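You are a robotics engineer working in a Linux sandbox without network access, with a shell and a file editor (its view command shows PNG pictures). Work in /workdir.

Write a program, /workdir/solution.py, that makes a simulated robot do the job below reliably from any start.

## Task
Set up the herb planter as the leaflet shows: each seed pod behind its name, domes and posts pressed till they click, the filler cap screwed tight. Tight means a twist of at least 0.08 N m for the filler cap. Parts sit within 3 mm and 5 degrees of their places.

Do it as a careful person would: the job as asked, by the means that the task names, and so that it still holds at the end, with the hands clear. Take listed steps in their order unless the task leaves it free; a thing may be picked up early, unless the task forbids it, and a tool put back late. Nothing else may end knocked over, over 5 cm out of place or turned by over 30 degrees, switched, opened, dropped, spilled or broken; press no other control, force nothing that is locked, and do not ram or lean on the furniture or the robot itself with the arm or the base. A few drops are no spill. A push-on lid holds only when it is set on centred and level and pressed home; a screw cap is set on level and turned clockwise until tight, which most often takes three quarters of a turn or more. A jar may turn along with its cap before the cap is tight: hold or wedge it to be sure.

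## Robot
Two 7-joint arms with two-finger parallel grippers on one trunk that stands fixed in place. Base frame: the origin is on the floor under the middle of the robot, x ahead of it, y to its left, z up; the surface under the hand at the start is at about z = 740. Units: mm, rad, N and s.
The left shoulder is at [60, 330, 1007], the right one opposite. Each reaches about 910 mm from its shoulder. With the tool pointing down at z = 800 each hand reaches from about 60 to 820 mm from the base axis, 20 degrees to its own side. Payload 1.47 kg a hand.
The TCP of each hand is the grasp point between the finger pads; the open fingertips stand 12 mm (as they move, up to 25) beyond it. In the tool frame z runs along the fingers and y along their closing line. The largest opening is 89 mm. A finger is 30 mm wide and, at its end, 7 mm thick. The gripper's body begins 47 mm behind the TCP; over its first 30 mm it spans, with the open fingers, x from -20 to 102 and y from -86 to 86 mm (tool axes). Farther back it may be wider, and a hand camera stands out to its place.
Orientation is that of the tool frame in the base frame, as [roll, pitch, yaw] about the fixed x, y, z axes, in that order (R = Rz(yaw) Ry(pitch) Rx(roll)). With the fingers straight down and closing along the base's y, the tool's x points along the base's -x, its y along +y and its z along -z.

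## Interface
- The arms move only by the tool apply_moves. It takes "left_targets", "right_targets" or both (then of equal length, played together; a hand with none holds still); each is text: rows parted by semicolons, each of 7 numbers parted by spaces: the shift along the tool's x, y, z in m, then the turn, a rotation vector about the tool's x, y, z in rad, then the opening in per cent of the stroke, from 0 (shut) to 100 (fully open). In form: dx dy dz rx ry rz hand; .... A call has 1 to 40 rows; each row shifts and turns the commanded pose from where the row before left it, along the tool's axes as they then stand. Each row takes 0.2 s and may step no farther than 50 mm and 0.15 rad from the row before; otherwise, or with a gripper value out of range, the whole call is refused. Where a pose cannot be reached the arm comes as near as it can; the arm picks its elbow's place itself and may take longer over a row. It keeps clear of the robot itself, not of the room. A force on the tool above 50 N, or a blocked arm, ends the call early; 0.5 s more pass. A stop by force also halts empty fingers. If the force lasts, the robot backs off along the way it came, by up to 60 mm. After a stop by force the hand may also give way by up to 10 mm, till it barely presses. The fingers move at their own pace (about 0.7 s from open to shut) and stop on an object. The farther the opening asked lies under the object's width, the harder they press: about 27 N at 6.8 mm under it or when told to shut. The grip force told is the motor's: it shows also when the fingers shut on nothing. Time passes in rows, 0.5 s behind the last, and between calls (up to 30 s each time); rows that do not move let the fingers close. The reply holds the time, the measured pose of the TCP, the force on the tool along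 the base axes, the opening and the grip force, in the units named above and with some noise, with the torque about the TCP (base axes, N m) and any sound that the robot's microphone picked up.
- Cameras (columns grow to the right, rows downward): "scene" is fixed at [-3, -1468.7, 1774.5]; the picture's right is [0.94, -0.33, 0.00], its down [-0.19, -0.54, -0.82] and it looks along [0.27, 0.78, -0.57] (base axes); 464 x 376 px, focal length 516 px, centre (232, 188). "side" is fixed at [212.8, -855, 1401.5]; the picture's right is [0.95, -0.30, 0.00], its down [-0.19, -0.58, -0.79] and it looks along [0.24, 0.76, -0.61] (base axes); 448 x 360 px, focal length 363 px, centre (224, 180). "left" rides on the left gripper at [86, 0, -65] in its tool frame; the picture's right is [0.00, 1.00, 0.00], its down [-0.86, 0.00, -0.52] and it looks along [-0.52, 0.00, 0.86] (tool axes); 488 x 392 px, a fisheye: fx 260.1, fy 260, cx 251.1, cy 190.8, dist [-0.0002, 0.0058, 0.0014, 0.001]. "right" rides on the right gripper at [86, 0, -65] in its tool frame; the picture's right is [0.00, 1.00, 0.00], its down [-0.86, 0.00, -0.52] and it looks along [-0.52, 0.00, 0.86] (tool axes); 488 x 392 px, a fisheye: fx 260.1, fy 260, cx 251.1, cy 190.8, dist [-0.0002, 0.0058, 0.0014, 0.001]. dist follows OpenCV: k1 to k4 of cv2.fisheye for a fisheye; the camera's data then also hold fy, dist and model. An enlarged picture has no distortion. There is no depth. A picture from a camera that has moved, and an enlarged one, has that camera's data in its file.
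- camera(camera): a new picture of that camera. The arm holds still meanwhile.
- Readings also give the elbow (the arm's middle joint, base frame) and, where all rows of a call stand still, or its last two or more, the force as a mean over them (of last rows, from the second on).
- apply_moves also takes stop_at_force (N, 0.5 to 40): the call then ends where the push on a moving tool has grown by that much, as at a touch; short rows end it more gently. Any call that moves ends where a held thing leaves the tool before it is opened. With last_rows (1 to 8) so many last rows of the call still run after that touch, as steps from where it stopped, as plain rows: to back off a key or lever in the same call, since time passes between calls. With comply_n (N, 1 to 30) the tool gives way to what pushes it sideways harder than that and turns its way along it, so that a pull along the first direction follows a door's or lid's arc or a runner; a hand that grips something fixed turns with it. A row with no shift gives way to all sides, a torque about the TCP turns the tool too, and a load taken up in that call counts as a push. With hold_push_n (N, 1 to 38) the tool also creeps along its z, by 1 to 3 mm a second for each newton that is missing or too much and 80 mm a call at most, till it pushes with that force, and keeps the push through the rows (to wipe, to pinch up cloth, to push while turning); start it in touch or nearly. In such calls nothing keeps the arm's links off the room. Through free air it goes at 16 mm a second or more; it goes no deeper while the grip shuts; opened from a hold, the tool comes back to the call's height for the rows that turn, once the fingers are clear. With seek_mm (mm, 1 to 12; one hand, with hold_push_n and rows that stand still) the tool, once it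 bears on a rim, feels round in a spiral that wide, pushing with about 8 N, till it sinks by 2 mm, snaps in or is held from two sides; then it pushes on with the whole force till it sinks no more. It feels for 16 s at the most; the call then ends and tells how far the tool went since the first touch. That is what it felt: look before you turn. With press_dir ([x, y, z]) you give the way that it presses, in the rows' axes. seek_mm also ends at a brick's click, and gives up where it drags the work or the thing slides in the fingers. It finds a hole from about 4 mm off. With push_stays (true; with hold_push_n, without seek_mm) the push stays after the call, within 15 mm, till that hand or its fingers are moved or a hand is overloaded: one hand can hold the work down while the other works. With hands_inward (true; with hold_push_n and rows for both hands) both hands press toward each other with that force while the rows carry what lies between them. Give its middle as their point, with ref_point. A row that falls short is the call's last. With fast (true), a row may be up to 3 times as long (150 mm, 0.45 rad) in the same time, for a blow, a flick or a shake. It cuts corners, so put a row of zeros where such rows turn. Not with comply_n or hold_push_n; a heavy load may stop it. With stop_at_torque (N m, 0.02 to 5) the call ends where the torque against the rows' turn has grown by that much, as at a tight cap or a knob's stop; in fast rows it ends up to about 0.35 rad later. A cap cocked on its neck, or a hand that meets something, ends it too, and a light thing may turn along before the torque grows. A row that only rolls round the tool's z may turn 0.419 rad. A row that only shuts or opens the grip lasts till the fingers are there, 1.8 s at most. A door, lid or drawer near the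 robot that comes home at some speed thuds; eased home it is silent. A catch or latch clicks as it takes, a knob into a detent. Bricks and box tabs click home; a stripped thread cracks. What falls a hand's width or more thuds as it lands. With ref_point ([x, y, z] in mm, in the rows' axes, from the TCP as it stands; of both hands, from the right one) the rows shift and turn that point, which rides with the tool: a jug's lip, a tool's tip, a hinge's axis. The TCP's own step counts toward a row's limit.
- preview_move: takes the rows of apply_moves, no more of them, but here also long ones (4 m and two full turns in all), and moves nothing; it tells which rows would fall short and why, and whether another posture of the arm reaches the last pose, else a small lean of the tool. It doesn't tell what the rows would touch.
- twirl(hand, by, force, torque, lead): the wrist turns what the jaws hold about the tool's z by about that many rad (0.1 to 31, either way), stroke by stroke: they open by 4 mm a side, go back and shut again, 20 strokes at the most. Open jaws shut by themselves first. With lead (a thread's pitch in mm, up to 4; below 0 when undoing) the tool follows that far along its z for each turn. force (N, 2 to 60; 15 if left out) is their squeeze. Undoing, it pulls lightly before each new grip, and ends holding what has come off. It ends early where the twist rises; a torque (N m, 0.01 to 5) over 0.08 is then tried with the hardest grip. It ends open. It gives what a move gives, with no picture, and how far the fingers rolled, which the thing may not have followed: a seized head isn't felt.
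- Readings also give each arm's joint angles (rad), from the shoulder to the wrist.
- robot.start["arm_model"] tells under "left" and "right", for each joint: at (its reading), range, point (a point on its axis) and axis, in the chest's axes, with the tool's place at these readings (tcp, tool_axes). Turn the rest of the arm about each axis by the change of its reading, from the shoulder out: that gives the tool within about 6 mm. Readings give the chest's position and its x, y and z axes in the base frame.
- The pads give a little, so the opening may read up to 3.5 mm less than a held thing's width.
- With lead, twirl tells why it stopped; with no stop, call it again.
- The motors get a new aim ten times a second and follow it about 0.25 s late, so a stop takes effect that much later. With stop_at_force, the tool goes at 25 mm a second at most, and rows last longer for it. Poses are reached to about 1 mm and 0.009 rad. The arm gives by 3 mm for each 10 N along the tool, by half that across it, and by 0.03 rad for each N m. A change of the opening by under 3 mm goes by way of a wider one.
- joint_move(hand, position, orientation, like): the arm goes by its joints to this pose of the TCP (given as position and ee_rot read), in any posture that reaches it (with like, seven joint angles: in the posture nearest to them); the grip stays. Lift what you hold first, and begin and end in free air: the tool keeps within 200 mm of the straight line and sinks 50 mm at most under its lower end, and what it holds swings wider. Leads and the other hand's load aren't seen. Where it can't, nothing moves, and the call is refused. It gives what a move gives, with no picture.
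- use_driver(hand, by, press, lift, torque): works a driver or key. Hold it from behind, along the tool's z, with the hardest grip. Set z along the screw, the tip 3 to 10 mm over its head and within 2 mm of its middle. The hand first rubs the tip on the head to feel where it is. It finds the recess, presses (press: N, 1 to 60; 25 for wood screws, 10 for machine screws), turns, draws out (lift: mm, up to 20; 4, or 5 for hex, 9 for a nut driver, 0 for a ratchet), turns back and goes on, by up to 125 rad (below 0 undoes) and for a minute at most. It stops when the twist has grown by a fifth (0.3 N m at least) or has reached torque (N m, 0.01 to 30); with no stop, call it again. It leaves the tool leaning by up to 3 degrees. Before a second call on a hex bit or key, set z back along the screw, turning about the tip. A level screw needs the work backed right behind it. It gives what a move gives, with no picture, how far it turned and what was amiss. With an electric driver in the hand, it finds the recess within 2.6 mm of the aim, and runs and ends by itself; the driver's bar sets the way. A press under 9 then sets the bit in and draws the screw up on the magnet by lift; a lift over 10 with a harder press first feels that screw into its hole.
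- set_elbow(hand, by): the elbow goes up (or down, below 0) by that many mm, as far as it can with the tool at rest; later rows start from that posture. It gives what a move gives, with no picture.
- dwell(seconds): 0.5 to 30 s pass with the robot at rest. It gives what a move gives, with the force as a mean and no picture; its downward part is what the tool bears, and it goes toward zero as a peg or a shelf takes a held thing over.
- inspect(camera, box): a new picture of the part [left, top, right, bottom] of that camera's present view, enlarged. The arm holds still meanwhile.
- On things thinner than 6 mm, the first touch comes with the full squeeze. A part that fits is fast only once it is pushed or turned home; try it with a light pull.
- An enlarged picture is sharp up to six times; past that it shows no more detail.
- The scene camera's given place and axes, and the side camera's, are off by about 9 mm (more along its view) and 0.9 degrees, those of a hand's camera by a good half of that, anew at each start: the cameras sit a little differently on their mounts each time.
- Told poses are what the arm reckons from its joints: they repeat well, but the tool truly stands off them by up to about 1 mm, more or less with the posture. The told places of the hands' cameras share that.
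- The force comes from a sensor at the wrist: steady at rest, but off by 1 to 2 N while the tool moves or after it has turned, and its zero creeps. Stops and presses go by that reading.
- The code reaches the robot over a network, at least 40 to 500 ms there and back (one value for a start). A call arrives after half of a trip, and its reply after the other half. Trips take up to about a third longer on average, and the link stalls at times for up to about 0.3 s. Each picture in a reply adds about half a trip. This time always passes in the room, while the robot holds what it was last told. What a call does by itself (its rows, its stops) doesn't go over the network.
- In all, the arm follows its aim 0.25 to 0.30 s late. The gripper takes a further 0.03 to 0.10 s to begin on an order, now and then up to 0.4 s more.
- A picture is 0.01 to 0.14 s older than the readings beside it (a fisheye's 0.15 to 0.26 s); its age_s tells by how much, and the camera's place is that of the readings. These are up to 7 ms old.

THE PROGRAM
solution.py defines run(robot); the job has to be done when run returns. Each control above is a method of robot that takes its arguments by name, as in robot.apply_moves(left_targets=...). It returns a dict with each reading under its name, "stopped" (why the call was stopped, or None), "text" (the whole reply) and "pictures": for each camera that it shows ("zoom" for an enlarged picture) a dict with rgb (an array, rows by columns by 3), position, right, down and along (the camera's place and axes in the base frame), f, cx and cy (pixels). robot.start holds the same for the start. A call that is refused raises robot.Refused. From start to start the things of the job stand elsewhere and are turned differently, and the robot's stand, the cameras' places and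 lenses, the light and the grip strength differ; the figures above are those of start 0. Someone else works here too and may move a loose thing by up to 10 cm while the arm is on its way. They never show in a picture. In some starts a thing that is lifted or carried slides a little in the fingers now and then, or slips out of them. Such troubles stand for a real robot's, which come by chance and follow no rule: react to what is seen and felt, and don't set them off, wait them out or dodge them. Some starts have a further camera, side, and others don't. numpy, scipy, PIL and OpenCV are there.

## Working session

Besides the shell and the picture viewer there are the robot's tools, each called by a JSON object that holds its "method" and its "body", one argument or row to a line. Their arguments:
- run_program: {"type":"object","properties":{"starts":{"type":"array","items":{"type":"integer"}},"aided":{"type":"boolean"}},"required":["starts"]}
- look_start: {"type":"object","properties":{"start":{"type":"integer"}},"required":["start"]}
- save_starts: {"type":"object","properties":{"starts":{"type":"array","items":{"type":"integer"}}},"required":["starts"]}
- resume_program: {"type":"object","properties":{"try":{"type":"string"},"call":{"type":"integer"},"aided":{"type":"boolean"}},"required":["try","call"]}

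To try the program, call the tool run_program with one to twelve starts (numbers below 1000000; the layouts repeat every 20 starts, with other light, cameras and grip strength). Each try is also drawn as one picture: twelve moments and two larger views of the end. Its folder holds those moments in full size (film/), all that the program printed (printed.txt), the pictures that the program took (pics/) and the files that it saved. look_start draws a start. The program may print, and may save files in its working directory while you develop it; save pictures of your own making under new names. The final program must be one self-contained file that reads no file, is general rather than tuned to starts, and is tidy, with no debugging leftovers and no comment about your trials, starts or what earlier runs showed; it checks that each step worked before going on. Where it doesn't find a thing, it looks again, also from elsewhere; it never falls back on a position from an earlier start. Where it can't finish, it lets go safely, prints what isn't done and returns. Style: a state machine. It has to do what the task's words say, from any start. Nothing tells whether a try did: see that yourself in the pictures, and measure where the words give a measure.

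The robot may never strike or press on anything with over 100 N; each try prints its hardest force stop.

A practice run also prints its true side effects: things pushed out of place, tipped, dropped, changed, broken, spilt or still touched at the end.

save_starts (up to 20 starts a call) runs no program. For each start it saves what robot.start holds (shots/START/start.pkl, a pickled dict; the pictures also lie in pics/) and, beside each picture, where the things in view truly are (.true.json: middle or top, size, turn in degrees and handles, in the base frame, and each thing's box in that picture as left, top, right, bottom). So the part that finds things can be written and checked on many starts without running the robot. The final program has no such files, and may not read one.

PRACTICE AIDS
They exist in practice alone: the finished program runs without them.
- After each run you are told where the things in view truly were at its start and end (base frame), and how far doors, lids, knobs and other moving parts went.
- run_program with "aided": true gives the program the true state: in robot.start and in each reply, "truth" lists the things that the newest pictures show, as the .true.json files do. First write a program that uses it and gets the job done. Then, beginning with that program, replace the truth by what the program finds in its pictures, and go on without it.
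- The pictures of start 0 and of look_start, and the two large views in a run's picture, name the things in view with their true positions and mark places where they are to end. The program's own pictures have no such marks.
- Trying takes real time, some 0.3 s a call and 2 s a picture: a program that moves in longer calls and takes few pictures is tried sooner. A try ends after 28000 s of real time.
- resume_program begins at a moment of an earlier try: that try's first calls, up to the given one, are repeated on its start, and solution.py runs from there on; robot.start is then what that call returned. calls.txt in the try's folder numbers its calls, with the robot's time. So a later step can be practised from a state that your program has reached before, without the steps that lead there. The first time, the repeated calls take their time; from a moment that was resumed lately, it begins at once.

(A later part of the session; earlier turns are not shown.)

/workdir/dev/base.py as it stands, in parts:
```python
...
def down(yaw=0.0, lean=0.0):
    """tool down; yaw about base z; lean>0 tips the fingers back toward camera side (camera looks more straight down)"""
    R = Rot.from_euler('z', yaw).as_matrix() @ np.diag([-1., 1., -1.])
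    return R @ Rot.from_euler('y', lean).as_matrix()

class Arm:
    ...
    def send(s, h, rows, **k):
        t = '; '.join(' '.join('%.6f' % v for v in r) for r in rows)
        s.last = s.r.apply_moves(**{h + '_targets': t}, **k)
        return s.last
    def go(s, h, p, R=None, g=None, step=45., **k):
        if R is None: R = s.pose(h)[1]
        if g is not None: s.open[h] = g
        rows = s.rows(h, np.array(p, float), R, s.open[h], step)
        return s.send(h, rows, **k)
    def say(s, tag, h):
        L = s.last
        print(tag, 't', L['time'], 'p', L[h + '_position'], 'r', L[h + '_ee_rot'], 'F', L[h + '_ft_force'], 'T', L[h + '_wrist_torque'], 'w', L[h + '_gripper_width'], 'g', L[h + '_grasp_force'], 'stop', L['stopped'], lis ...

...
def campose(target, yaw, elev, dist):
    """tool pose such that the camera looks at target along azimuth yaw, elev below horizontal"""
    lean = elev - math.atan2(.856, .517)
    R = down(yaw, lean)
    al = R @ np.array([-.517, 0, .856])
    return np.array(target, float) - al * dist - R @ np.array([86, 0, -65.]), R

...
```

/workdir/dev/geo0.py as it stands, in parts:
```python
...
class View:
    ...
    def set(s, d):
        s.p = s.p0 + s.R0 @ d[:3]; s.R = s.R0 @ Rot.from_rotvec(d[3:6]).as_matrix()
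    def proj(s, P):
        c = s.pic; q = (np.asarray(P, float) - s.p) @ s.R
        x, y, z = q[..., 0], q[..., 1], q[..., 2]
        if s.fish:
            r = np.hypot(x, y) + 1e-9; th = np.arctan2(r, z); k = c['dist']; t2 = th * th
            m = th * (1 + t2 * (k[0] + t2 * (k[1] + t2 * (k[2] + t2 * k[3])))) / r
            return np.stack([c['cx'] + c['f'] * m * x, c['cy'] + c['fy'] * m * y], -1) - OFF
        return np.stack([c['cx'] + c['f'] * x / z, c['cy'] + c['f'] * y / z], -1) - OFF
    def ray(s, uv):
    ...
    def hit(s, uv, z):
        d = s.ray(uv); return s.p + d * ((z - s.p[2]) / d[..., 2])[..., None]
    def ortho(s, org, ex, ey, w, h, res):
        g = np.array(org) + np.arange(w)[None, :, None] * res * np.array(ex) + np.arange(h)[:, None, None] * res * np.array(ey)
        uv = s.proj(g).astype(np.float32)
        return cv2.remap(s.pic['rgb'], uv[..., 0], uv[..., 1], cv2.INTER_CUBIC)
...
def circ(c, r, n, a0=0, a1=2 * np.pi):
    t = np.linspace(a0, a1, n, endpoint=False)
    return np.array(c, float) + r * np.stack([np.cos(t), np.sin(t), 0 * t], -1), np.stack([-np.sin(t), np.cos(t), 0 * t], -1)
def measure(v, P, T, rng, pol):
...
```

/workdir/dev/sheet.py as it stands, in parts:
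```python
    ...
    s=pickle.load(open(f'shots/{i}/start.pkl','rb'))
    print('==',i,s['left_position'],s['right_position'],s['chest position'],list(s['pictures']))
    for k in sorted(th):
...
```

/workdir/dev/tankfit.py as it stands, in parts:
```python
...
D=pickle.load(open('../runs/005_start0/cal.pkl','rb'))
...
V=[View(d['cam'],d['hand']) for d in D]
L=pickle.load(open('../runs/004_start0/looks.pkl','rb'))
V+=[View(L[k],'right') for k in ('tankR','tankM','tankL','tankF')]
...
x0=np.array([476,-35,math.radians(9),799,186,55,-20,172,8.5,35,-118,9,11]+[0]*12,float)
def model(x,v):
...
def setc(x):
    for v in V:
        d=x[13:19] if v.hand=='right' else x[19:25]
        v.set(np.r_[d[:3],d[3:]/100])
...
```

```bash
cd /workdir/dev; cat > tankfit2.py <<'E'
exec(open('tankfit.py').read().split("x=x0.copy()")[0])
x=pickle.load(open('x_tank.pkl','rb')); setc(x)
allV=V
for hand in('right','left'):
  for mode in('cam','tool'):
    idx=[i for i,d in enumerate(D) if d['hand']==hand]
    V=[View(D[i]['cam'],hand) for i in idx]
    for v,i in zip(V,idx): v.c0=allV[i].c0
    setc(x);M=[]
    for v in V:
        P,T,pol=model(x,v); M.append(measure(v,P,T,3,pol))
    if mode=='tool':
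        Rs=[Rot.from_euler('xyz',D[i]['last'][hand+'_ee_rot']).as_matrix() for i in idx]; ps=[np.array(D[i]['last'][hand+'_position']) for i in idx]
        rel=np.array([R.T@(v.p0-p) for R,p,v in zip(Rs,ps,V)]); m=rel.mean(0); Rm=Rot.from_matrix([R.T@v.R0 for R,v in zip(Rs,V)]).mean().as_matrix()
        for R,p,v in zip(Rs,ps,V): print('   world diff',np.round(v.p0-(p+R@[86,0,-65]),1), np.round(1000*Rot.from_matrix(v.R0@(R@Rm).T).as_rotvec(),1))
        for R,p,v in zip(Rs,ps,V): v.p0=p+R@m; v.R0=R@Rm
    free=[0,1,2,3]+(list(range(13,19)) if hand=='right' else list(range(19,25)))
    def full(y):
        xx=x.copy(); xx[free]=y; return xx
    def rv(xx,v,m):
        q,n,ok=m;P,T,_=model(xx,v);return (((v.proj(P)-q)*n).sum(1)*np.linalg.norm(P-v.p,axis=1)/v.pic['f'])[ok]
    def res(y):
        xx=full(y);setc(xx);return np.concatenate([rv(xx,v,m) for v,m in zip(V,M)])
    r=least_squares(res,x[free],loss='cauchy',f_scale=.5); xx=full(r.x); setc(xx)
    o=[]
    for v,m in zip(V,M):
        o.append(least_squares(lambda y:rv(xx+np.r_[y,np.zeros(21)],v,m),np.zeros(4),loss='cauchy',f_scale=.3).x*[1,1,172,1])
    print(hand,mode,np.round(r.x,2),np.median(abs(r.fun)).round(3),np.std(o,0).round(2))
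E
python3 tankfit2.py
```

```text
right cam [ 4.7459e+02 -3.5710e+01  1.6000e-01  7.9977e+02  4.8000e-01 -1.8600e+00
  3.5000e-01  3.6000e-01 -1.5000e-01  6.3000e-01] 0.211 [0.26 0.16 0.14 0.28]
   world diff [-0.8  0.1 -0.8] [-1.3 -0.5  0.8]
   world diff [-0.8  0.3 -0.9] [-0.5 -0.3  1.4]
   world diff [-0.9  0.7 -0.9] [-0.2 -1.3 -0.4]
   world diff [-0.3  1.  -0.9] [-0.6  0.4 -0.7]
   world diff [-0.3  0.5 -1. ] [-0.3 -0.9 -0.8]
   world diff [-0.   0.8 -0.8] [-0.8  0.5 -0.1]
   world diff [ 0.1  0.6 -0.9] [-1.  -0.8  0.7]
   world diff [-0.5  0.2 -1. ] [-0.2 -1.2 -1.1]
   world diff [-0.3 -0.3 -0.7] [-0.9 -0.7 -1.2]
   world diff [-0.5 -0.3 -0.7] [-1.6 -0.5  0. ]
   world diff [-0.6 -0.  -0.7] [-0.5 -1.   0.5]
   world diff [-0.1 -0.  -0.8] [ 0.2 -1.7 -0. ]
   world diff [-0.5  0.5 -0.8] [-1.6 -0.4  0.6]
   world diff [-0.5  0.5 -0.8] [-1.7 -0.3  0.6]
right tool [ 4.7486e+02 -3.5670e+01  1.5000e-01  7.9974e+02  1.3000e+00 -1.9200e+00
  3.4000e-01  3.4000e-01 -3.8000e-01  1.0500e+00] 0.23 [0.18 0.28 0.11 0.27]
left cam [ 4.7536e+02 -3.4400e+01  1.7000e-01  8.0037e+02 -4.6500e+00 -7.9000e-01
 -4.6800e+00 -4.0000e-02 -1.1000e-01 -1.7100e+00] 0.221 [0.2  0.23 0.11 0.41]
   world diff [-0.1  1.4  0.3] [-2.  -0.7  0.4]
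   world diff [-0.2  1.2  0.3] [-1.2 -1.5 -0. ]
   world diff [0.2 0.5 0.3] [-0.9 -0.5  0.1]
   world diff [0.5 0.8 0.7] [-1.5 -0.6 -0.2]
   world diff [0.4 0.9 0.2] [-0.6 -0.9  0.5]
   world diff [0.3 1.  0.3] [-1.8 -1.3  0.3]
   world diff [0.9 1.2 0.6] [-0.9  0.1  0.2]
   world diff [ 0.5  0.3 -0.2] [-1.4  0.4 -2.5]
   world diff [0.8 1.6 0.2] [-2.2 -0.3 -0.1]
   world diff [0.3 1.6 0.6] [-2.3 -0.3  1.3]
   world diff [0.6 1.2 0.7] [-1.1 -1.4 -0.9]
   world diff [0.3 0.8 0.2] [-0.2  0.5  0.8]
left tool [ 4.7486e+02 -3.4960e+01  1.6000e-01  7.9948e+02 -3.6300e+00 -1.0100e+00
 -3.8300e+00 -0.0000e+00 -3.5000e-01 -9.6000e-01] 0.226 [0.19 0.18 0.16 0.31]
```

```bash
cd /workdir/dev; cat > off.py <<'E'
from geo0 import *
import geo0, glob, json
def load(f):
    c=json.load(open(f[:-4]+'.json')); c['rgb']=cv2.imread(f)[...,::-1].copy(); return c
fs=sorted(glob.glob('../runs/004_start0/pics/*.png'))[4:]
for a,b in zip(fs[::2],fs[1::2]):
    A,B=View(load(a),'r'),View(load(b),'r')
    uv=np.stack(np.meshgrid(np.arange(488),np.arange(488)),-1).astype(float)
    m=A.proj(B.p+B.ray(uv)*1e4).astype(np.float32)
    w=cv2.remap(A.img.mean(2),m[...,0],m[...,1],cv2.INTER_CUBIC); z=B.pic['f']/260
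    t=cv2.GaussianBlur(B.img.mean(2),(0,0),z*.6)
    cc,W=cv2.findTransformECC(t,w,np.eye(2,3,dtype=np.float32),cv2.MOTION_AFFINE,(3,60,1e-6),None,3)
    print(a[-14:],round(z,2),round(cc,3),np.round((W@[244,244,1]-[244,244])/z,2),np.round(W[:,:2].ravel(),4))
D=pickle.load(open('../runs/005_start0/cal.pkl','rb'))
im=np.hstack([cv2.resize(D[i]['cam']['rgb'][200:392,20:480],None,fx=2,fy=2,interpolation=cv2.INTER_CUBIC) for i in (3,17)])
cv2.imwrite('v.png',(255*(im[...,::-1]/255.)**.6).astype(np.uint8))
E
python3 off.py
```

```text
/003_right.png 3.31 0.969 [ 0.04 -0.28] [ 1.0028e+00 -2.3000e-03 -5.0000e-04  1.0032e+00]
/007_right.png 1.25 0.987 [-0.23 -0.21] [ 1.0016e+00 -3.0000e-04  1.0000e-04  1.0010e+00]
/010_right.png 3.3 0.968 [-0.62  1.03] [ 1.0079e+00  3.2000e-03 -3.0000e-04  1.0033e+00]
/014_right.png 2.19 0.975 [ 0.07 -0.  ] [ 1.001e+00 -1.200e-03 -1.000e-04  9.964e-01]
/017_right.png 6.0 0.942 [-0.07 -0.16] [ 1.0059e+00 -1.0500e-02 -7.0000e-04  1.0025e+00]
/021_right.png 3.32 0.966 [-0.09 -0.34] [ 1.0025 -0.0172  0.0021  1.0019]
/024_right.png 5.31 0.964 [-0.27  0.12] [ 0.9992  0.0013 -0.0021  0.9908]
/028_right.png 3.92 0.953 [-1.43 -0.32] [ 1.0029  0.0045 -0.0061  1.0129]
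/031_right.png 5.99 0.964 [-0.03 -0.11] [ 1.0024 -0.0019  0.0044  1.0063]
/035_right.png 5.32 0.969 [ 0.06 -0.13] [ 1.0029  0.011  -0.0197  1.0032]
s/040_left.png 5.3 0.965 [-0.15  1.47] [ 1.0103  0.0156 -0.0195  0.9997]
s/043_left.png 5.3 0.983 [-0.21 -0.14] [ 9.9850e-01  8.0000e-04 -2.4000e-03  1.0007e+00]
s/048_left.png 2.19 0.985 [-0.02  0.13] [ 1.0010e+00 -1.1000e-03  1.0000e-04  1.0002e+00]
s/051_left.png 3.92 0.985 [-0.19 -0.18] [ 1.0018  0.0042 -0.0026  1.0017]
```

View /workdir/dev/v.png

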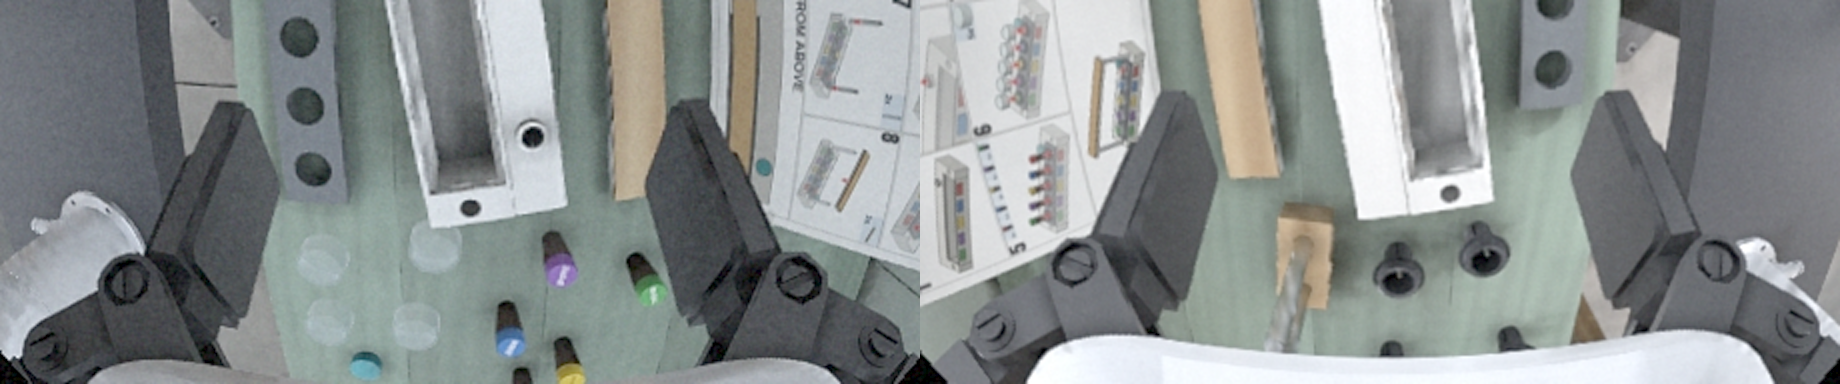

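```bash
cd /workdir; cat dev/base.py > solution.py; cat >> solution.py <<'E'

def run(robot):
    a = Arm(robot); out = []
    def settle(h): a.send(h, [[0, 0, 0, 0, 0, 0, a.open[h]]] * 2)
    def snap(h, tag, box=None):
        r = robot.camera(camera=h) if box is None else robot.inspect(camera=h, box=box)
        c = r['pictures'][h if box is None else 'zoom']
        out.append(dict(tag=tag, hand=h, cam=c, last={k: v for k, v in a.last.items() if k != 'pictures'}))
    a.go('left', [300, 500, 1100], down())
    a.go('right', [420, -300, 1050], down(-1.0))
    T = np.array([476, -35, 790.])
    for yaw, lean, roll, d in [(-90, 0, 40, 330), (-90, 0, -40, 330), (-90, 60, 0, 330), (-90, -25, 0, 300), (-180, 20, 35, 330), (-180, 20, -35, 330), (-180, 65, 0, 330), (-90, 20, 0, 300), (-10, 20, 35, 330), (-10, 20, -35, 330), (-10, -25, 0, 300), (-10, 60, 0, 330)]:
        R = down(math.radians(yaw)) @ Rot.from_euler('x', roll, degrees=True).as_matrix() @ Rot.from_euler('y', lean, degrees=True).as_matrix()
        p = T - R @ np.array([-.517, 0, .856]) * d - R @ np.array([86, 0, -65.])
        if yaw == -90 and roll and p[0] > 600: p[0] = 600
        a.go('right', p, R); settle('right'); a.say((yaw, np.round(p, 1)), 'right')
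        snap('right', 'cal')
    p, R = campose([476, -35, 800], math.radians(9), math.radians(60), 190)
    p[0] -= 0
    a.go('right', [440, -35, 1000], down(0.15)); a.go('right', [420, -42, 850], down(0.15)); settle('right')
    snap('right', 'f100'); snap('right', 'f100', [70, 220, 200, 350]); snap('right', 'f100', [310, 220, 440, 350])
    for g in (65, 30):
        a.open['right'] = g; settle('right'); settle('right'); snap('right', 'f%d' % g, [150, 190, 350, 390])
    a.go('right', [440, -35, 1000], down(0.15), g=100)
    # look at the right gripper with the left camera
    for yaw in (0, -90):
        a.go('right', [450, -150, 1000], down(math.radians(yaw)))
        p, R = campose([450, -150, 1080], math.radians(-90), math.radians(5), 480)
        a.go('left', p, R); settle('left'); a.say('l', 'left'); snap('left', 'grip', [130, 70, 370, 310])
    a.go('left', [400, 400, 1100], down())
    a.go('right', [380, -560, 900], down(-1.57)); a.go('right', [380, -560, 800])
    for g in (5, 0):
        a.send('right', [[0, 0, 0, 0, 0, 0, g]] * 3); a.open['right'] = g
        a.go('right', [380, -560, 772]);
        a.go('right', [380, -560, 745], step=1, stop_at_force=3); a.say(('touch', g), 'right')
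        a.go('right', [380, -560, 800])
    pickle.dump(out, open('cal.pkl', 'wb'))
E
```

```text
(no output)
```

{"method": "run_program", "body": {
  "starts": [0]
}}

```text
start 0: the program ran to its end; ended at 116 s after 70 calls; force stops 0; side effects: none; picture: runs/006_start0/film.png
truly, at the start (base frame, mm): planter tank middle [476.0, -35.0, 775.0], turned -81.0 degrees; planting deck middle [340.0, -79.0, 748.0], turned -89.0 degrees; net pot middle [347.0, 351.0, 767.0], turned -176.0 degrees; basil seed pod middle [646.0, -313.0, 772.0], turned -74.0 degrees; net pot middle [473.0, 366.0, 767.0], turned -14.0 degrees; sage seed pod middle [559.0, -279.0, 772.0], turned -101.0 degrees; net pot middle [392.0, 207.0, 767.0], turned 179.0 degrees; thyme seed pod middle [580.0, -422.0, 772.0], turned -99.0 degrees; net pot middle [739.0, 267.0, 767.0], turned 35.0 degrees; mint seed pod middle [518.0, -364.0, 772.0], turned -112.0 degrees; net pot middle [468.0, 228.0, 767.0], turned -25.0 degrees; chives seed pod middle [538.0, -468.0, 772.0], turned -92.0 degrees; lamp bar middle [616.0, -44.0, 750.0], turned -84.0 degrees; grow dome middle [341.0, -300.0, 755.0], turned -100.0 degrees; grow dome middle [337.0, -383.0, 755.0], turned -96.0 degrees; grow dome middle [482.0, -527.0, 755.0], turned -74.0 degrees
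truly, at the end (base frame, mm): planter tank middle [476.0, -35.0, 775.0], turned -81.0 degrees; planting deck middle [340.0, -79.0, 748.0], turned -89.0 degrees; net pot middle [347.0, 351.0, 767.0], turned -176.0 degrees; basil seed pod middle [646.0, -313.0, 772.0], turned -74.0 degrees; net pot middle [473.0, 366.0, 767.0], turned -14.0 degrees; sage seed pod middle [559.0, -279.0, 772.0], turned -101.0 degrees; net pot middle [392.0, 207.0, 767.0], turned 179.0 degrees; thyme seed pod middle [580.0, -422.0, 772.0], turned -99.0 degrees; net pot middle [739.0, 267.0, 767.0], turned 35.0 degrees; mint seed pod middle [518.0, -364.0, 772.0], turned -112.0 degrees; net pot middle [468.0, 228.0, 767.0], turned -25.0 degrees; chives seed pod middle [538.0, -468.0, 772.0], turned -92.0 degrees; lamp bar middle [616.0, -44.0, 750.0], turned -84.0 degrees; grow dome middle [341.0, -300.0, 755.0], turned -100.0 degrees; grow dome middle [337.0, -383.0, 755.0], turned -96.0 degrees; grow dome middle [482.0, -527.0, 755.0], turned -74.0 degrees
0.6, 0.0, 1.0] T [0.08, 0.12, -0.01] w 88.8 g 0.1 stop None []
(-90, array([ 476., -181.,  972.])) t 17.6 p [475.2, -181.2, 972.7] r [3.124, -1.047, 1.582] F [-0.4, 1.5, 0.2] T [-0.1, -0.06, -0.06] w 88.8 g 0.1 stop None []
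(-90, array([476. , 108.7, 934.6])) t 23.4 p [475.7, 109.1, 934.0] r [-3.141, 0.438, 1.571] F [0.7, -0.1, 1.4] T [0.15, 0.09, -0.06] w 88.8 g 0.1 stop None []
(-180, array([ 481.1, -168.8,  981.1])) t 28.9 p [481.3, -169.2, 982.1] r [-2.503, -0.284, -0.203] F [-0.2, 1.2, 0.9] T [-0.17, -0.01, -0.09] w 88.8 g 0.0 stop None []
(-180, array([481.1,  98.8, 981.1])) t 33.4 p [481.5, 98.7, 981.4] r [2.505, -0.286, 0.202] F [1.0, 0.3, 1.5] T [0.18, 0.17, -0.12] w 88.8 g 0.1 stop None []
(-180, array([314.7, -35. , 958.6])) t 38.4 p [315.2, -34.9, 959.8] r [3.14, -1.136, 0.007] F [0.5, 1.0, 0.9] T [0.03, 0.08, -0.15] w 88.8 g 0.0 stop None []
(-90, array([476. , -35.7, 993.9])) t 43.5 p [476.2, -36.2, 992.8] r [-3.14, -0.353, 1.566] F [0.3, 0.4, 1.0] T [-0.06, 0.02, 0.01] w 88.8 g 0.0 stop None []
(-10, array([494.2,  97.7, 981.1])) t 49.0 p [487.8, 49.2, 984.9] r [-2.726, -0.216, 2.337] F [0.0, 0.3, 0.6] T [-0.03, -0.04, 0.01] w 88.8 g 0.1 stop None []
(-10, array([ 447.7, -165.9,  981.1])) t 55.0 p [447.4, -165.3, 980.8] r [2.498, -0.285, -3.107] F [-0.1, 0.8, 0.2] T [-0.07, -0.05, 0.02] w 88.8 g 0.1 stop None []
(-10, array([334.5, -10. , 934.6])) t 59.2 p [334.9, -9.8, 934.7] r [3.14, 0.433, 2.96] F [0.9, -0.4, 0.5] T [0.09, 0.15, 0.0] w 88.8 g 0.1 stop None []
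(-10, array([619.8, -60.4, 972. ])) t 63.7 p [544.8, -46.8, 962.5] r [3.141, -0.658, 2.967] F [-0.2, 0.5, -0.2] T [-0.07, -0.02, 0.04] w 88.8 g 0.0 stop None []
l t 86.2 p [434.3, 254.6, 1147.4] r [-3.033, 0.85, 1.812] F [1.1, -0.2, 1.3] T [0.18, 0.13, -0.08] w 88.8 g 0.1 stop None []
l t 92.9 p [434.9, 253.8, 1147.2] r [-3.039, 0.862, 1.799] F [1.3, -0.3, 1.8] T [0.25, 0.15, -0.09] w 88.8 g 0.0 stop None []
('touch', 5) t 108.5 p [379.9, -559.7, 764.8] r [3.14, 0.004, 1.571] F [-0.2, -0.1, 0.4] T [0.01, -0.04, 0.01] w 4.8 g 0.0 stop stopped in row 9 (right hand): the force on the tool changed by as much as was asked; the commanded pose now lies on the row's line, as far along as the tool got []
('touch', 0) t 114.9 p [380.6, -560.5, 764.3] r [3.14, 0.004, 1.571] F [-0.1, 0.0, 0.0] T [0.0, -0.02, 0.01] w 0.0 g 21.2 stop stopped in row 10 (right hand): the force on the tool changed by as much as was asked; the commanded pose now lies on the row's line, as far along as the tool got []
```

```bash
cd /workdir/dev; cat > grip.py <<'E'
from geo0 import *
D=pickle.load(open('../runs/006_start0/cal.pkl','rb'))
xt=pickle.load(open('x_tank.pkl','rb'))
ims=[]
for d in D:
    if d['tag']=='grip':
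        v=View(d['cam'],'left'); v.set(np.r_[xt[19:22],xt[22:25]/100])
        p=np.array(d['last']['right_position'])
        im=v.ortho(p+[170,0,300],[-1,0,0],[0,0,-1],544,544,.625).copy()
        for k in range(-150,301,50):
            y=int((300-k)/.625); cv2.line(im,(0,y),(544,y),(255,255,0),1) if k>=0 else 0; cv2.putText(im,str(k),(0,y),0,.4,(255,255,0))
            x=int((170-k)/.625); cv2.line(im,(x,0),(x,544),(0,255,255),1); cv2.putText(im,str(k),(x,540),0,.4,(0,255,255))
        ims.append(im)
for d in D:
    if d['tag'][0]=='f' and d['cam']['rgb'].shape[0]==488: ims.append(cv2.resize((255*(d['cam']['rgb']/255.)**.6).astype(np.uint8),(544,544)))
cv2.imwrite('v.png',np.vstack([np.hstack(ims[:3]),np.hstack(ims[3:6])])[...,::-1])
E
python3 grip.py
```

```text
(no output)
```

View /workdir/dev/v.png

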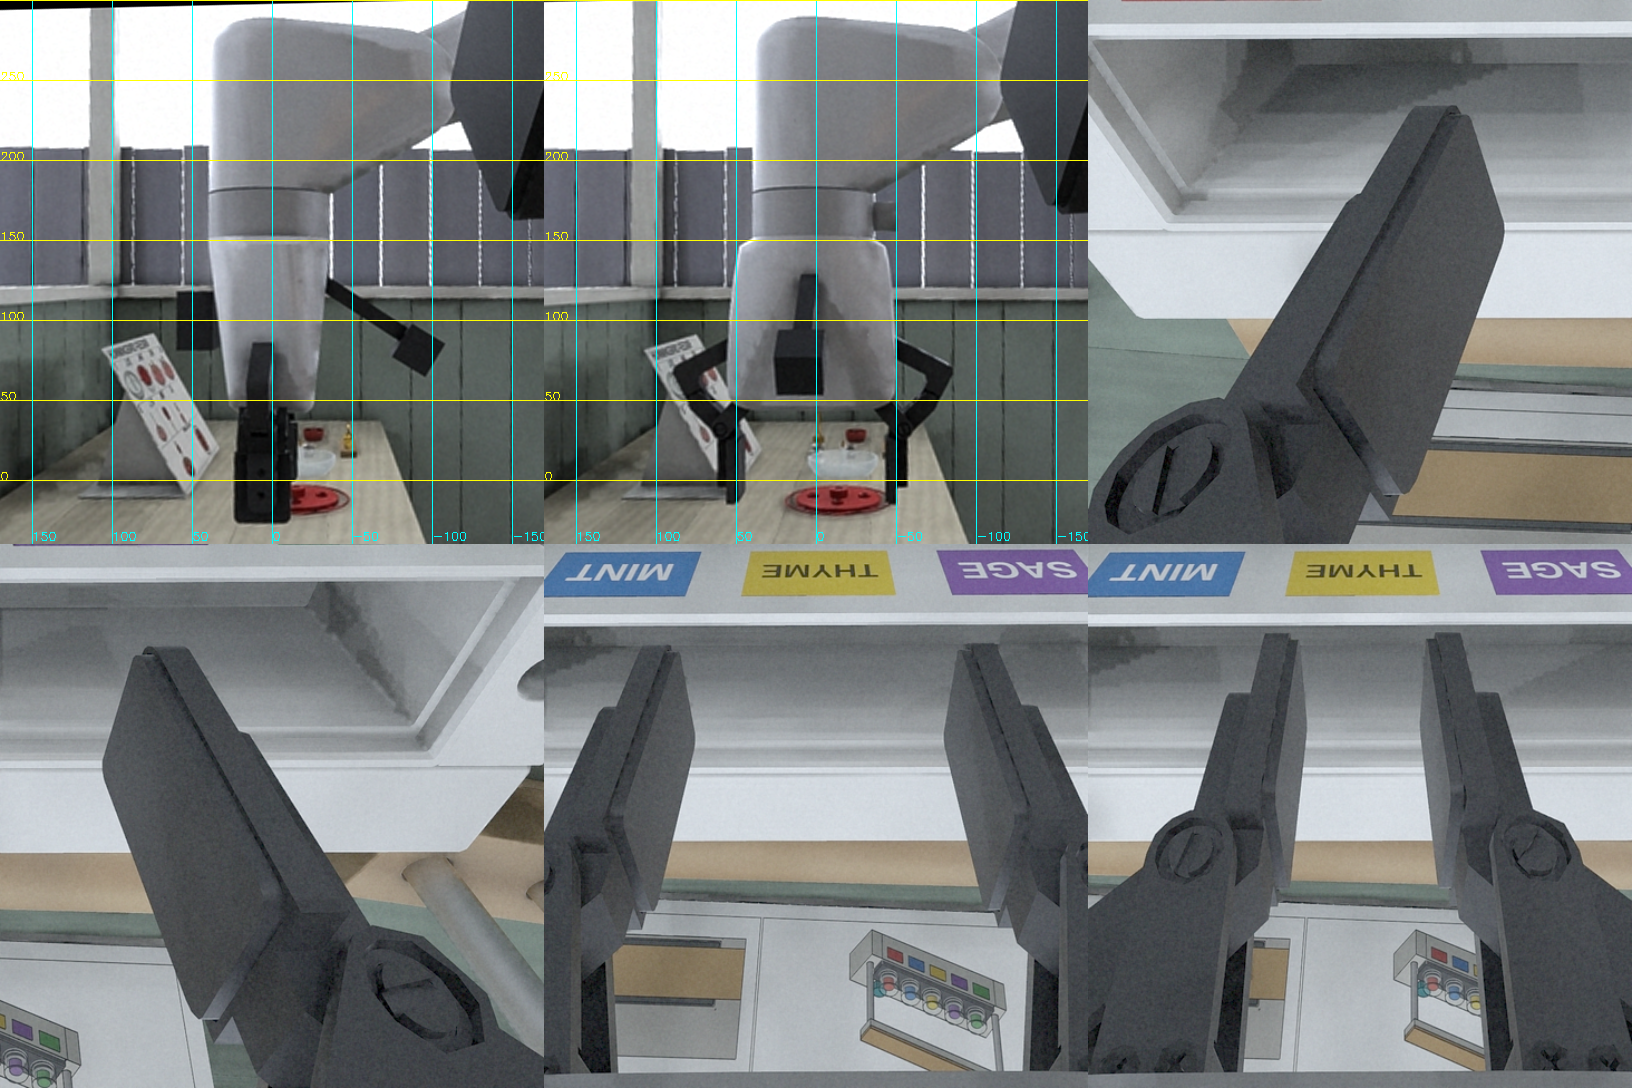

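```bash
cd /workdir/dev; cat > tankfit3.py <<'E'
exec(open('tankfit.py').read().split("x=x0.copy()")[0])
x=pickle.load(open('x_tank.pkl','rb'))
D2=pickle.load(open('../runs/006_start0/cal.pkl','rb'))
DD=[d for d in D+D2 if d['hand']=='right' and d['tag'] in('cal','calz')]
Rm=np.array([[0,1,0],[-.856,0,-.517],[-.517,0,.856]]).T; Rm/=np.linalg.norm(Rm,axis=0); m=np.array([86,0,-65.])
def toolview(d):
    h=d['hand'];v=View(d['cam'],h);R=Rot.from_euler('xyz',d['last'][h+'_ee_rot']).as_matrix();p=np.array(d['last'][h+'_position'])
    v.p0=p+R@m;v.R0=R@Rm;v.tp=p;v.tR=R;v.set(np.zeros(6));return v
V=[toolview(d) for d in DD]
for v in V: v.c0=Rot.from_euler('z',-x0[2]).apply(v.p-[476,-35,799])
free=list(range(19))
def rv(xx,v,mm):
    q,n,ok=mm;P,T,_=model(xx,v);return (((v.proj(P)-q)*n).sum(1)*np.linalg.norm(P-v.p,axis=1)/v.pic['f'])[ok]
for rng in(4,3,2,2):
    setc(x);M=[]
    for v in V:
        P,T,pol=model(x,v); M.append(measure(v,P,T,rng,pol))
    def res(y):
        xx=x.copy();xx[free]=y;setc(xx);return np.concatenate([rv(xx,v,mm) for v,mm in zip(V,M)])
    r=least_squares(res,x[free],loss='cauchy',f_scale=.5); x[free]=r.x
setc(x)
o=np.array([least_squares(lambda y:rv(x+np.r_[y,np.zeros(21)],v,mm),np.zeros(4),loss='cauchy',f_scale=.3).x*[1,1,172,1] for v,mm in zip(V,M)])
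np.set_printoptions(suppress=True,linewidth=200)
print(dict(zip(names,np.round(x[:13],2).tolist())),math.degrees(x[2]),np.round(x[13:19],2),np.std(o,0).round(2))
dR=np.r_[x[13:16],x[16:19]/100]; pickle.dump(dR,open('dR.pkl','wb'))
# finger pad plane, seen in the tool frame
ims=[]
for d in D2:
    if d['tag'][0]=='f' and d['cam']['rgb'].shape[0]==488:
        v=toolview(d);v.set(dR);w=d['last']['right_gripper_width']; tip=math.sqrt(55**2-(w/2-8.5)**2)-29.75
        for s in(-1,1):
            if d['tag']=='f100' and (s<0)!=(d['cam']['cx']>244): continue
            if d['tag']=='f30': continue
            im=v.ortho(v.tp+v.tR@[-20,s*w/2,tip+5],v.tR[:,0],-v.tR[:,2],400,550,.1)
            im=(255*(im/255.)**.6).astype(np.uint8)
            cv2.rectangle(im,(50,50),(350,500),(255,255,0),1); ims.append(im)
cv2.imwrite('v.png',np.hstack(ims)[...,::-1])
L=pickle.load(open('../runs/004_start0/looks.pkl','rb'))
xt=pickle.load(open('x_tank.pkl','rb'))
ims=[]
for k,h,c,H,res in(('pod','right',(559,-279),70,.125),('dome','right',(482,-527),70,.125),('pot','left',(473,366),70,.125)):
    v=View(L[k],h); d=xt[13:19] if h=='right' else xt[19:25]; v.set(np.r_[d[:3],d[3:]/100])
    im=v.ortho([c[0],c[1]+30,740+H],[0,-1,0],[0,0,-1],480,640,res); im=(255*(im/255.)**.6).astype(np.uint8)
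    for z in range(0,71,5): cv2.line(im,(0,int((H-z)/res)),(480 if z%10==0 else 30,int((H-z)/res)),(255,255,0),1); cv2.putText(im,str(z),(0,int((H-z)/res)),0,.4,(255,255,0))
    for y in range(-25,26,5): cv2.line(im,(int((30+y)/res),0 if y%10==0 else 600),(int((30+y)/res),640),(0,255,255),1)
    ims.append(im)
cv2.imwrite('v2.png',np.hstack(ims)[...,::-1])
E
python3 tankfit3.py
```

```text
{'x': 474.86, 'y': -35.62, 'psi': 0.15, 'z': 799.86, 'L': 185.92, 'W': 54.98, 'pa': -20.66, 'pb': 172.1, 'pr': 8.13, 'na': 34.28, 'nb': -114.96, 'nr': 8.55, 'nh': 10.88} 8.816603402418542 [ 0.38 -2.86  0.25  0.24 -0.07  0.68] [0.23 0.27 0.19 0.29]
```

View /workdir/dev/v.png

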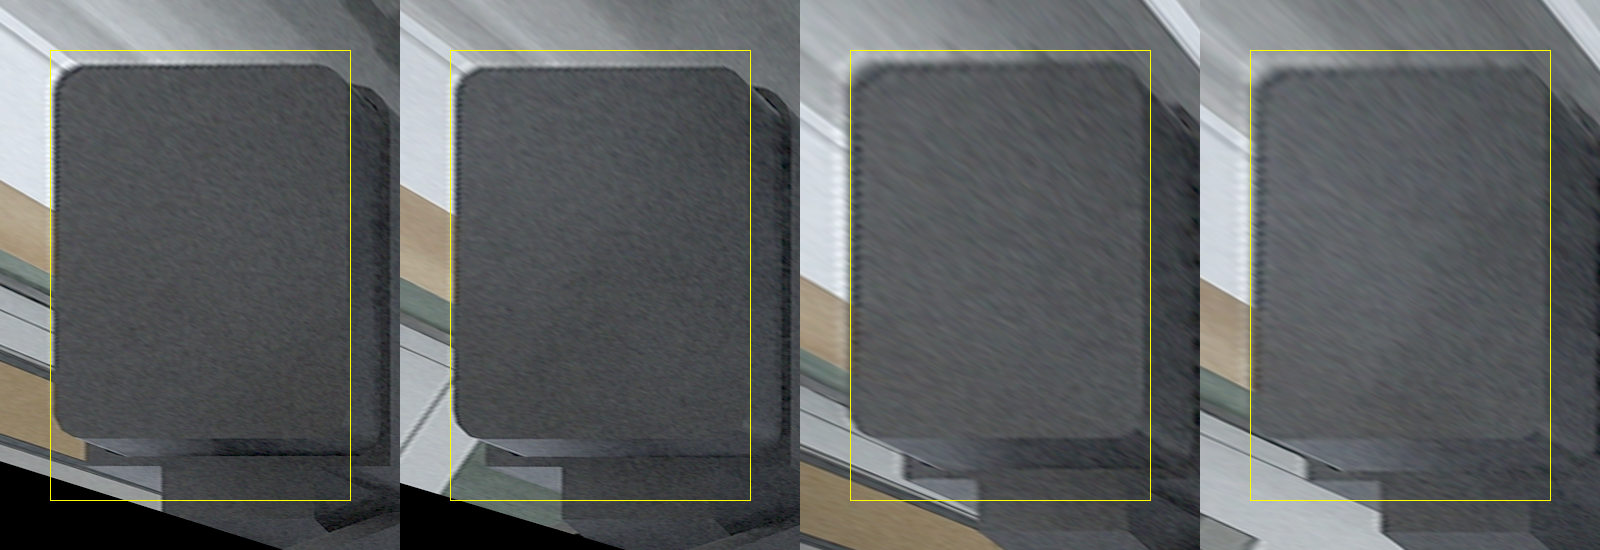

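View /workdir/dev/v2.png

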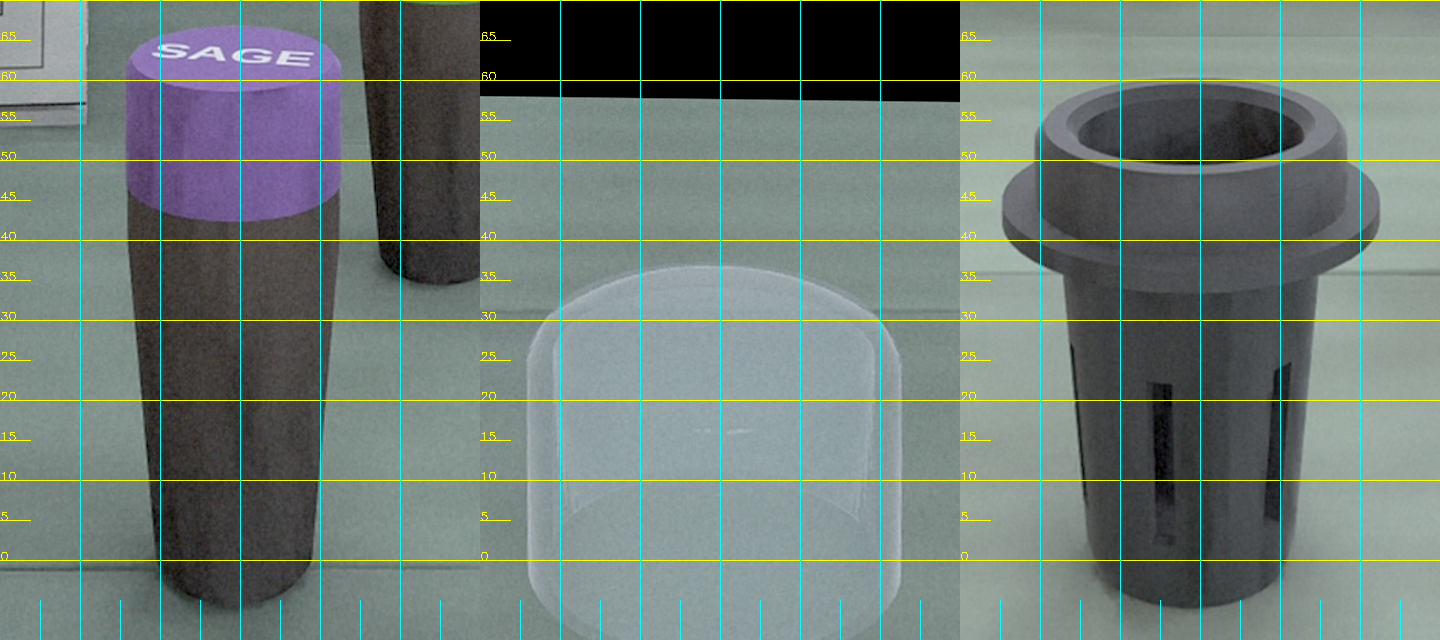

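```bash
cd /workdir/dev; cat > col.py <<'E'
from geo0 import *
import json,glob,collections
np.set_printoptions(suppress=True,linewidth=200,precision=2)
S=collections.defaultdict(list)
def samp(v,P):
    uv=v.proj(P).astype(np.float32); ok=(uv[:,0]>10)&(uv[:,0]<478)&(uv[:,1]>10)&(uv[:,1]<235)
    if ok.mean()<.3: return None
    return np.median(cv2.remap(v.img,uv[ok,0][None],uv[ok,1][None],cv2.INTER_LINEAR)[0],0)
rs=np.random.RandomState(0)
for i in range(20):
    s=pickle.load(open(f'../shots/{i}/start.pkl','rb'))
    for h in('left','right'):
        v=View(s['pictures'][h],h); th=json.load(open(f'../shots/{i}/pics/000_{h}.true.json'))['things']
        tab=samp(v,np.c_[rs.uniform(300,650,2000),rs.uniform(*((-550,0) if h=='right' else (0,450)),2000),np.full(2000,740)])
        if tab is None: continue
        S['table'].append(np.r_[tab[1],np.log(tab[0]/tab[1]),np.log(tab[2]/tab[1])])
        for t in th:
            c=np.array(t['centre']);n=t['name'];R=Rot.from_euler('z',t['yaw'],degrees=True)
            if n=='planter tank': P=c+Rot.from_euler('z',t['yaw']+90,degrees=True).apply(np.c_[np.full(20,35),np.linspace(-80,170,20),np.full(20,25)])
            elif n=='planting deck': P=c+R.apply([[a,0,8] for a in(-90,-30,30,90,146,-146)])
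            elif n=='lamp bar': P=c+R.apply([[a,b,10] for a in(-90,-30,30,90) for b in(-10,0,10)])
            elif 'pod' in n: P=circ(c+[0,0,29],7,20)[0]
            elif 'pot' in n: P=circ(c+[0,0,22],17,20)[0]
            else: P=circ(c+[0,0,5],10,20)[0]
            q=samp(v,P)
            if q is not None:
                q=np.log((q+4)/(tab+4)); S[n].append([q.mean(),q[0]-q[1],q[2]-q[1]])
for k,v in S.items():
    v=np.array(v); print(k.ljust(16),len(v),*[np.percentile(v[:,j],[0,10,50,90,100]) for j in range(3)])
E
python3 col.py
cat > prof2.py <<'E'
exec(open('tankfit.py').read().split("x=x0.copy()")[0])
np.set_printoptions(suppress=True,linewidth=200,precision=1)
xt=pickle.load(open('x_tank.pkl','rb')); dR=np.r_[xt[13:16],xt[16:19]/100]; dL=np.r_[xt[19:22],xt[22:25]/100]
def tri(obs):
    A=np.zeros((3,3));b=np.zeros(3)
    for v,uv in obs:
        d=v.ray(uv);d/=np.linalg.norm(d);M=np.eye(3)-np.outer(d,d);A+=M;b+=M@v.p
    return np.linalg.solve(A,b)
def vw(k,h): v=View(L[k],h); v.set(dR if h=='right' else dL); return v
f=lambda x,y,ox,oy:(487-(x-ox),487-(y-oy))
a,b=vw('posts','left'),vw('posts2','left')
t1=tri([(a,f(1152,609,976,488)),(b,f(1566,785,1464,488))]); t2=tri([(a,f(1272,613,976,488)),(b,f(1820,799,1464,488))])
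print(t1,t2,np.linalg.norm(t1-t2))
def grid(im,res,x0,y0,st):
    im=(255*(im/255.)**.6).astype(np.uint8)
    for k in range(-400,400,st):
        y=int((y0-k)/res);x=int((k+x0)/res)
        cv2.line(im,(0,y),(im.shape[1],y),(255,255,0),1); cv2.putText(im,str(k),(0,y),0,.4,(255,255,0))
        cv2.line(im,(x,0),(x,im.shape[0]),(0,255,255),1); cv2.putText(im,str(k),(x,10),0,.4,(0,255,255))
    return im
m=(t1+t2)/2; e=(t2-t1)*[1,1,0]; e/=np.linalg.norm(e)
ims=[grid(a.ortho(np.r_[m[:2],940]-e*75,e,[0,0,-1],450,660,1/3),1/3,75,200,20),
     grid(b.ortho(np.r_[t1[:2],935]-e*15,e,[0,0,-1],300,660,.1),.1,15,195,5)]
v=vw('cap','right'); c=v.hit(f(763,275,488,0),754); print(c)
ims.append(grid(v.ortho(np.r_[c[:2],775]+[0,20,0],[0,-1,0],[0,0,-1],400,660,.1),.1,20,35,5))
v=vw('tankR','right'); R=Rot.from_euler('z',xt[2]).as_matrix(); o=np.array([xt[0],xt[1],800])
ims.append(grid(v.ortho(o+R@[60,-100,0],-R[:,1],-R[:,0],500,660,.18),.18,-100,60,10))
cv2.imwrite('v.png',np.hstack(ims)[...,::-1])
E
python3 prof2.py
```

```text
table            40 [ 90.16 100.11 113.06 134.21 153.1 ] [-0.2  -0.16 -0.11 -0.06 -0.01] [-0.22 -0.17 -0.11 -0.05 -0.04]
planter tank     34 [0.57 0.62 0.73 0.81 0.87] [0.05 0.07 0.11 0.13 0.14] [0.07 0.09 0.1  0.13 0.13]
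planting deck    34 [-0.56 -0.22 -0.13  0.01  0.05] [-0.01  0.02  0.06  0.07  0.08] [0.09 0.11 0.15 0.17 0.18]
net pot          122 [-1.48 -1.2  -0.95 -0.65 -0.11] [-0.06  0.01  0.07  0.1   0.14] [-0.    0.07  0.13  0.17  0.19]
sage seed pod    27 [-0.38 -0.27  0.05  0.15  0.17] [0.01 0.06 0.41 0.47 0.49] [0.06 0.25 0.65 0.74 0.76]
thyme seed pod   12 [-0.22 -0.04  0.16  0.26  0.28] [-0.03  0.03  0.25  0.26  0.27] [-0.98 -0.95 -0.85 -0.18 -0.02]
mint seed pod    19 [-0.64 -0.46  0.06  0.19  0.23] [-0.46 -0.42 -0.23 -0.05  0.26] [0.04 0.14 0.51 0.59 0.61]
lamp bar         26 [0.05 0.09 0.22 0.34 0.38] [0.22 0.26 0.28 0.3  0.32] [-0.21 -0.19 -0.16 -0.13 -0.12]
grow dome        64 [0.13 0.24 0.29 0.42 0.47] [-0.07 -0.05 -0.01  0.01  0.03] [0.05 0.05 0.08 0.1  0.11]
chives seed pod  16 [-0.44 -0.18 -0.11  0.09  0.16] [0.15 0.62 0.9  1.04 1.11] [-0.01  0.03  0.06  0.08  0.09]
basil seed pod   13 [-0.35 -0.28  0.01  0.11  0.14] [-0.47 -0.46 -0.36 -0.21 -0.05] [-0.45 -0.43 -0.32 -0.2  -0.03]
[561.2 257.3 921.7] [555.4 201.  922. ] 56.5875123139804
[ 368.3 -453.5  754. ]
```

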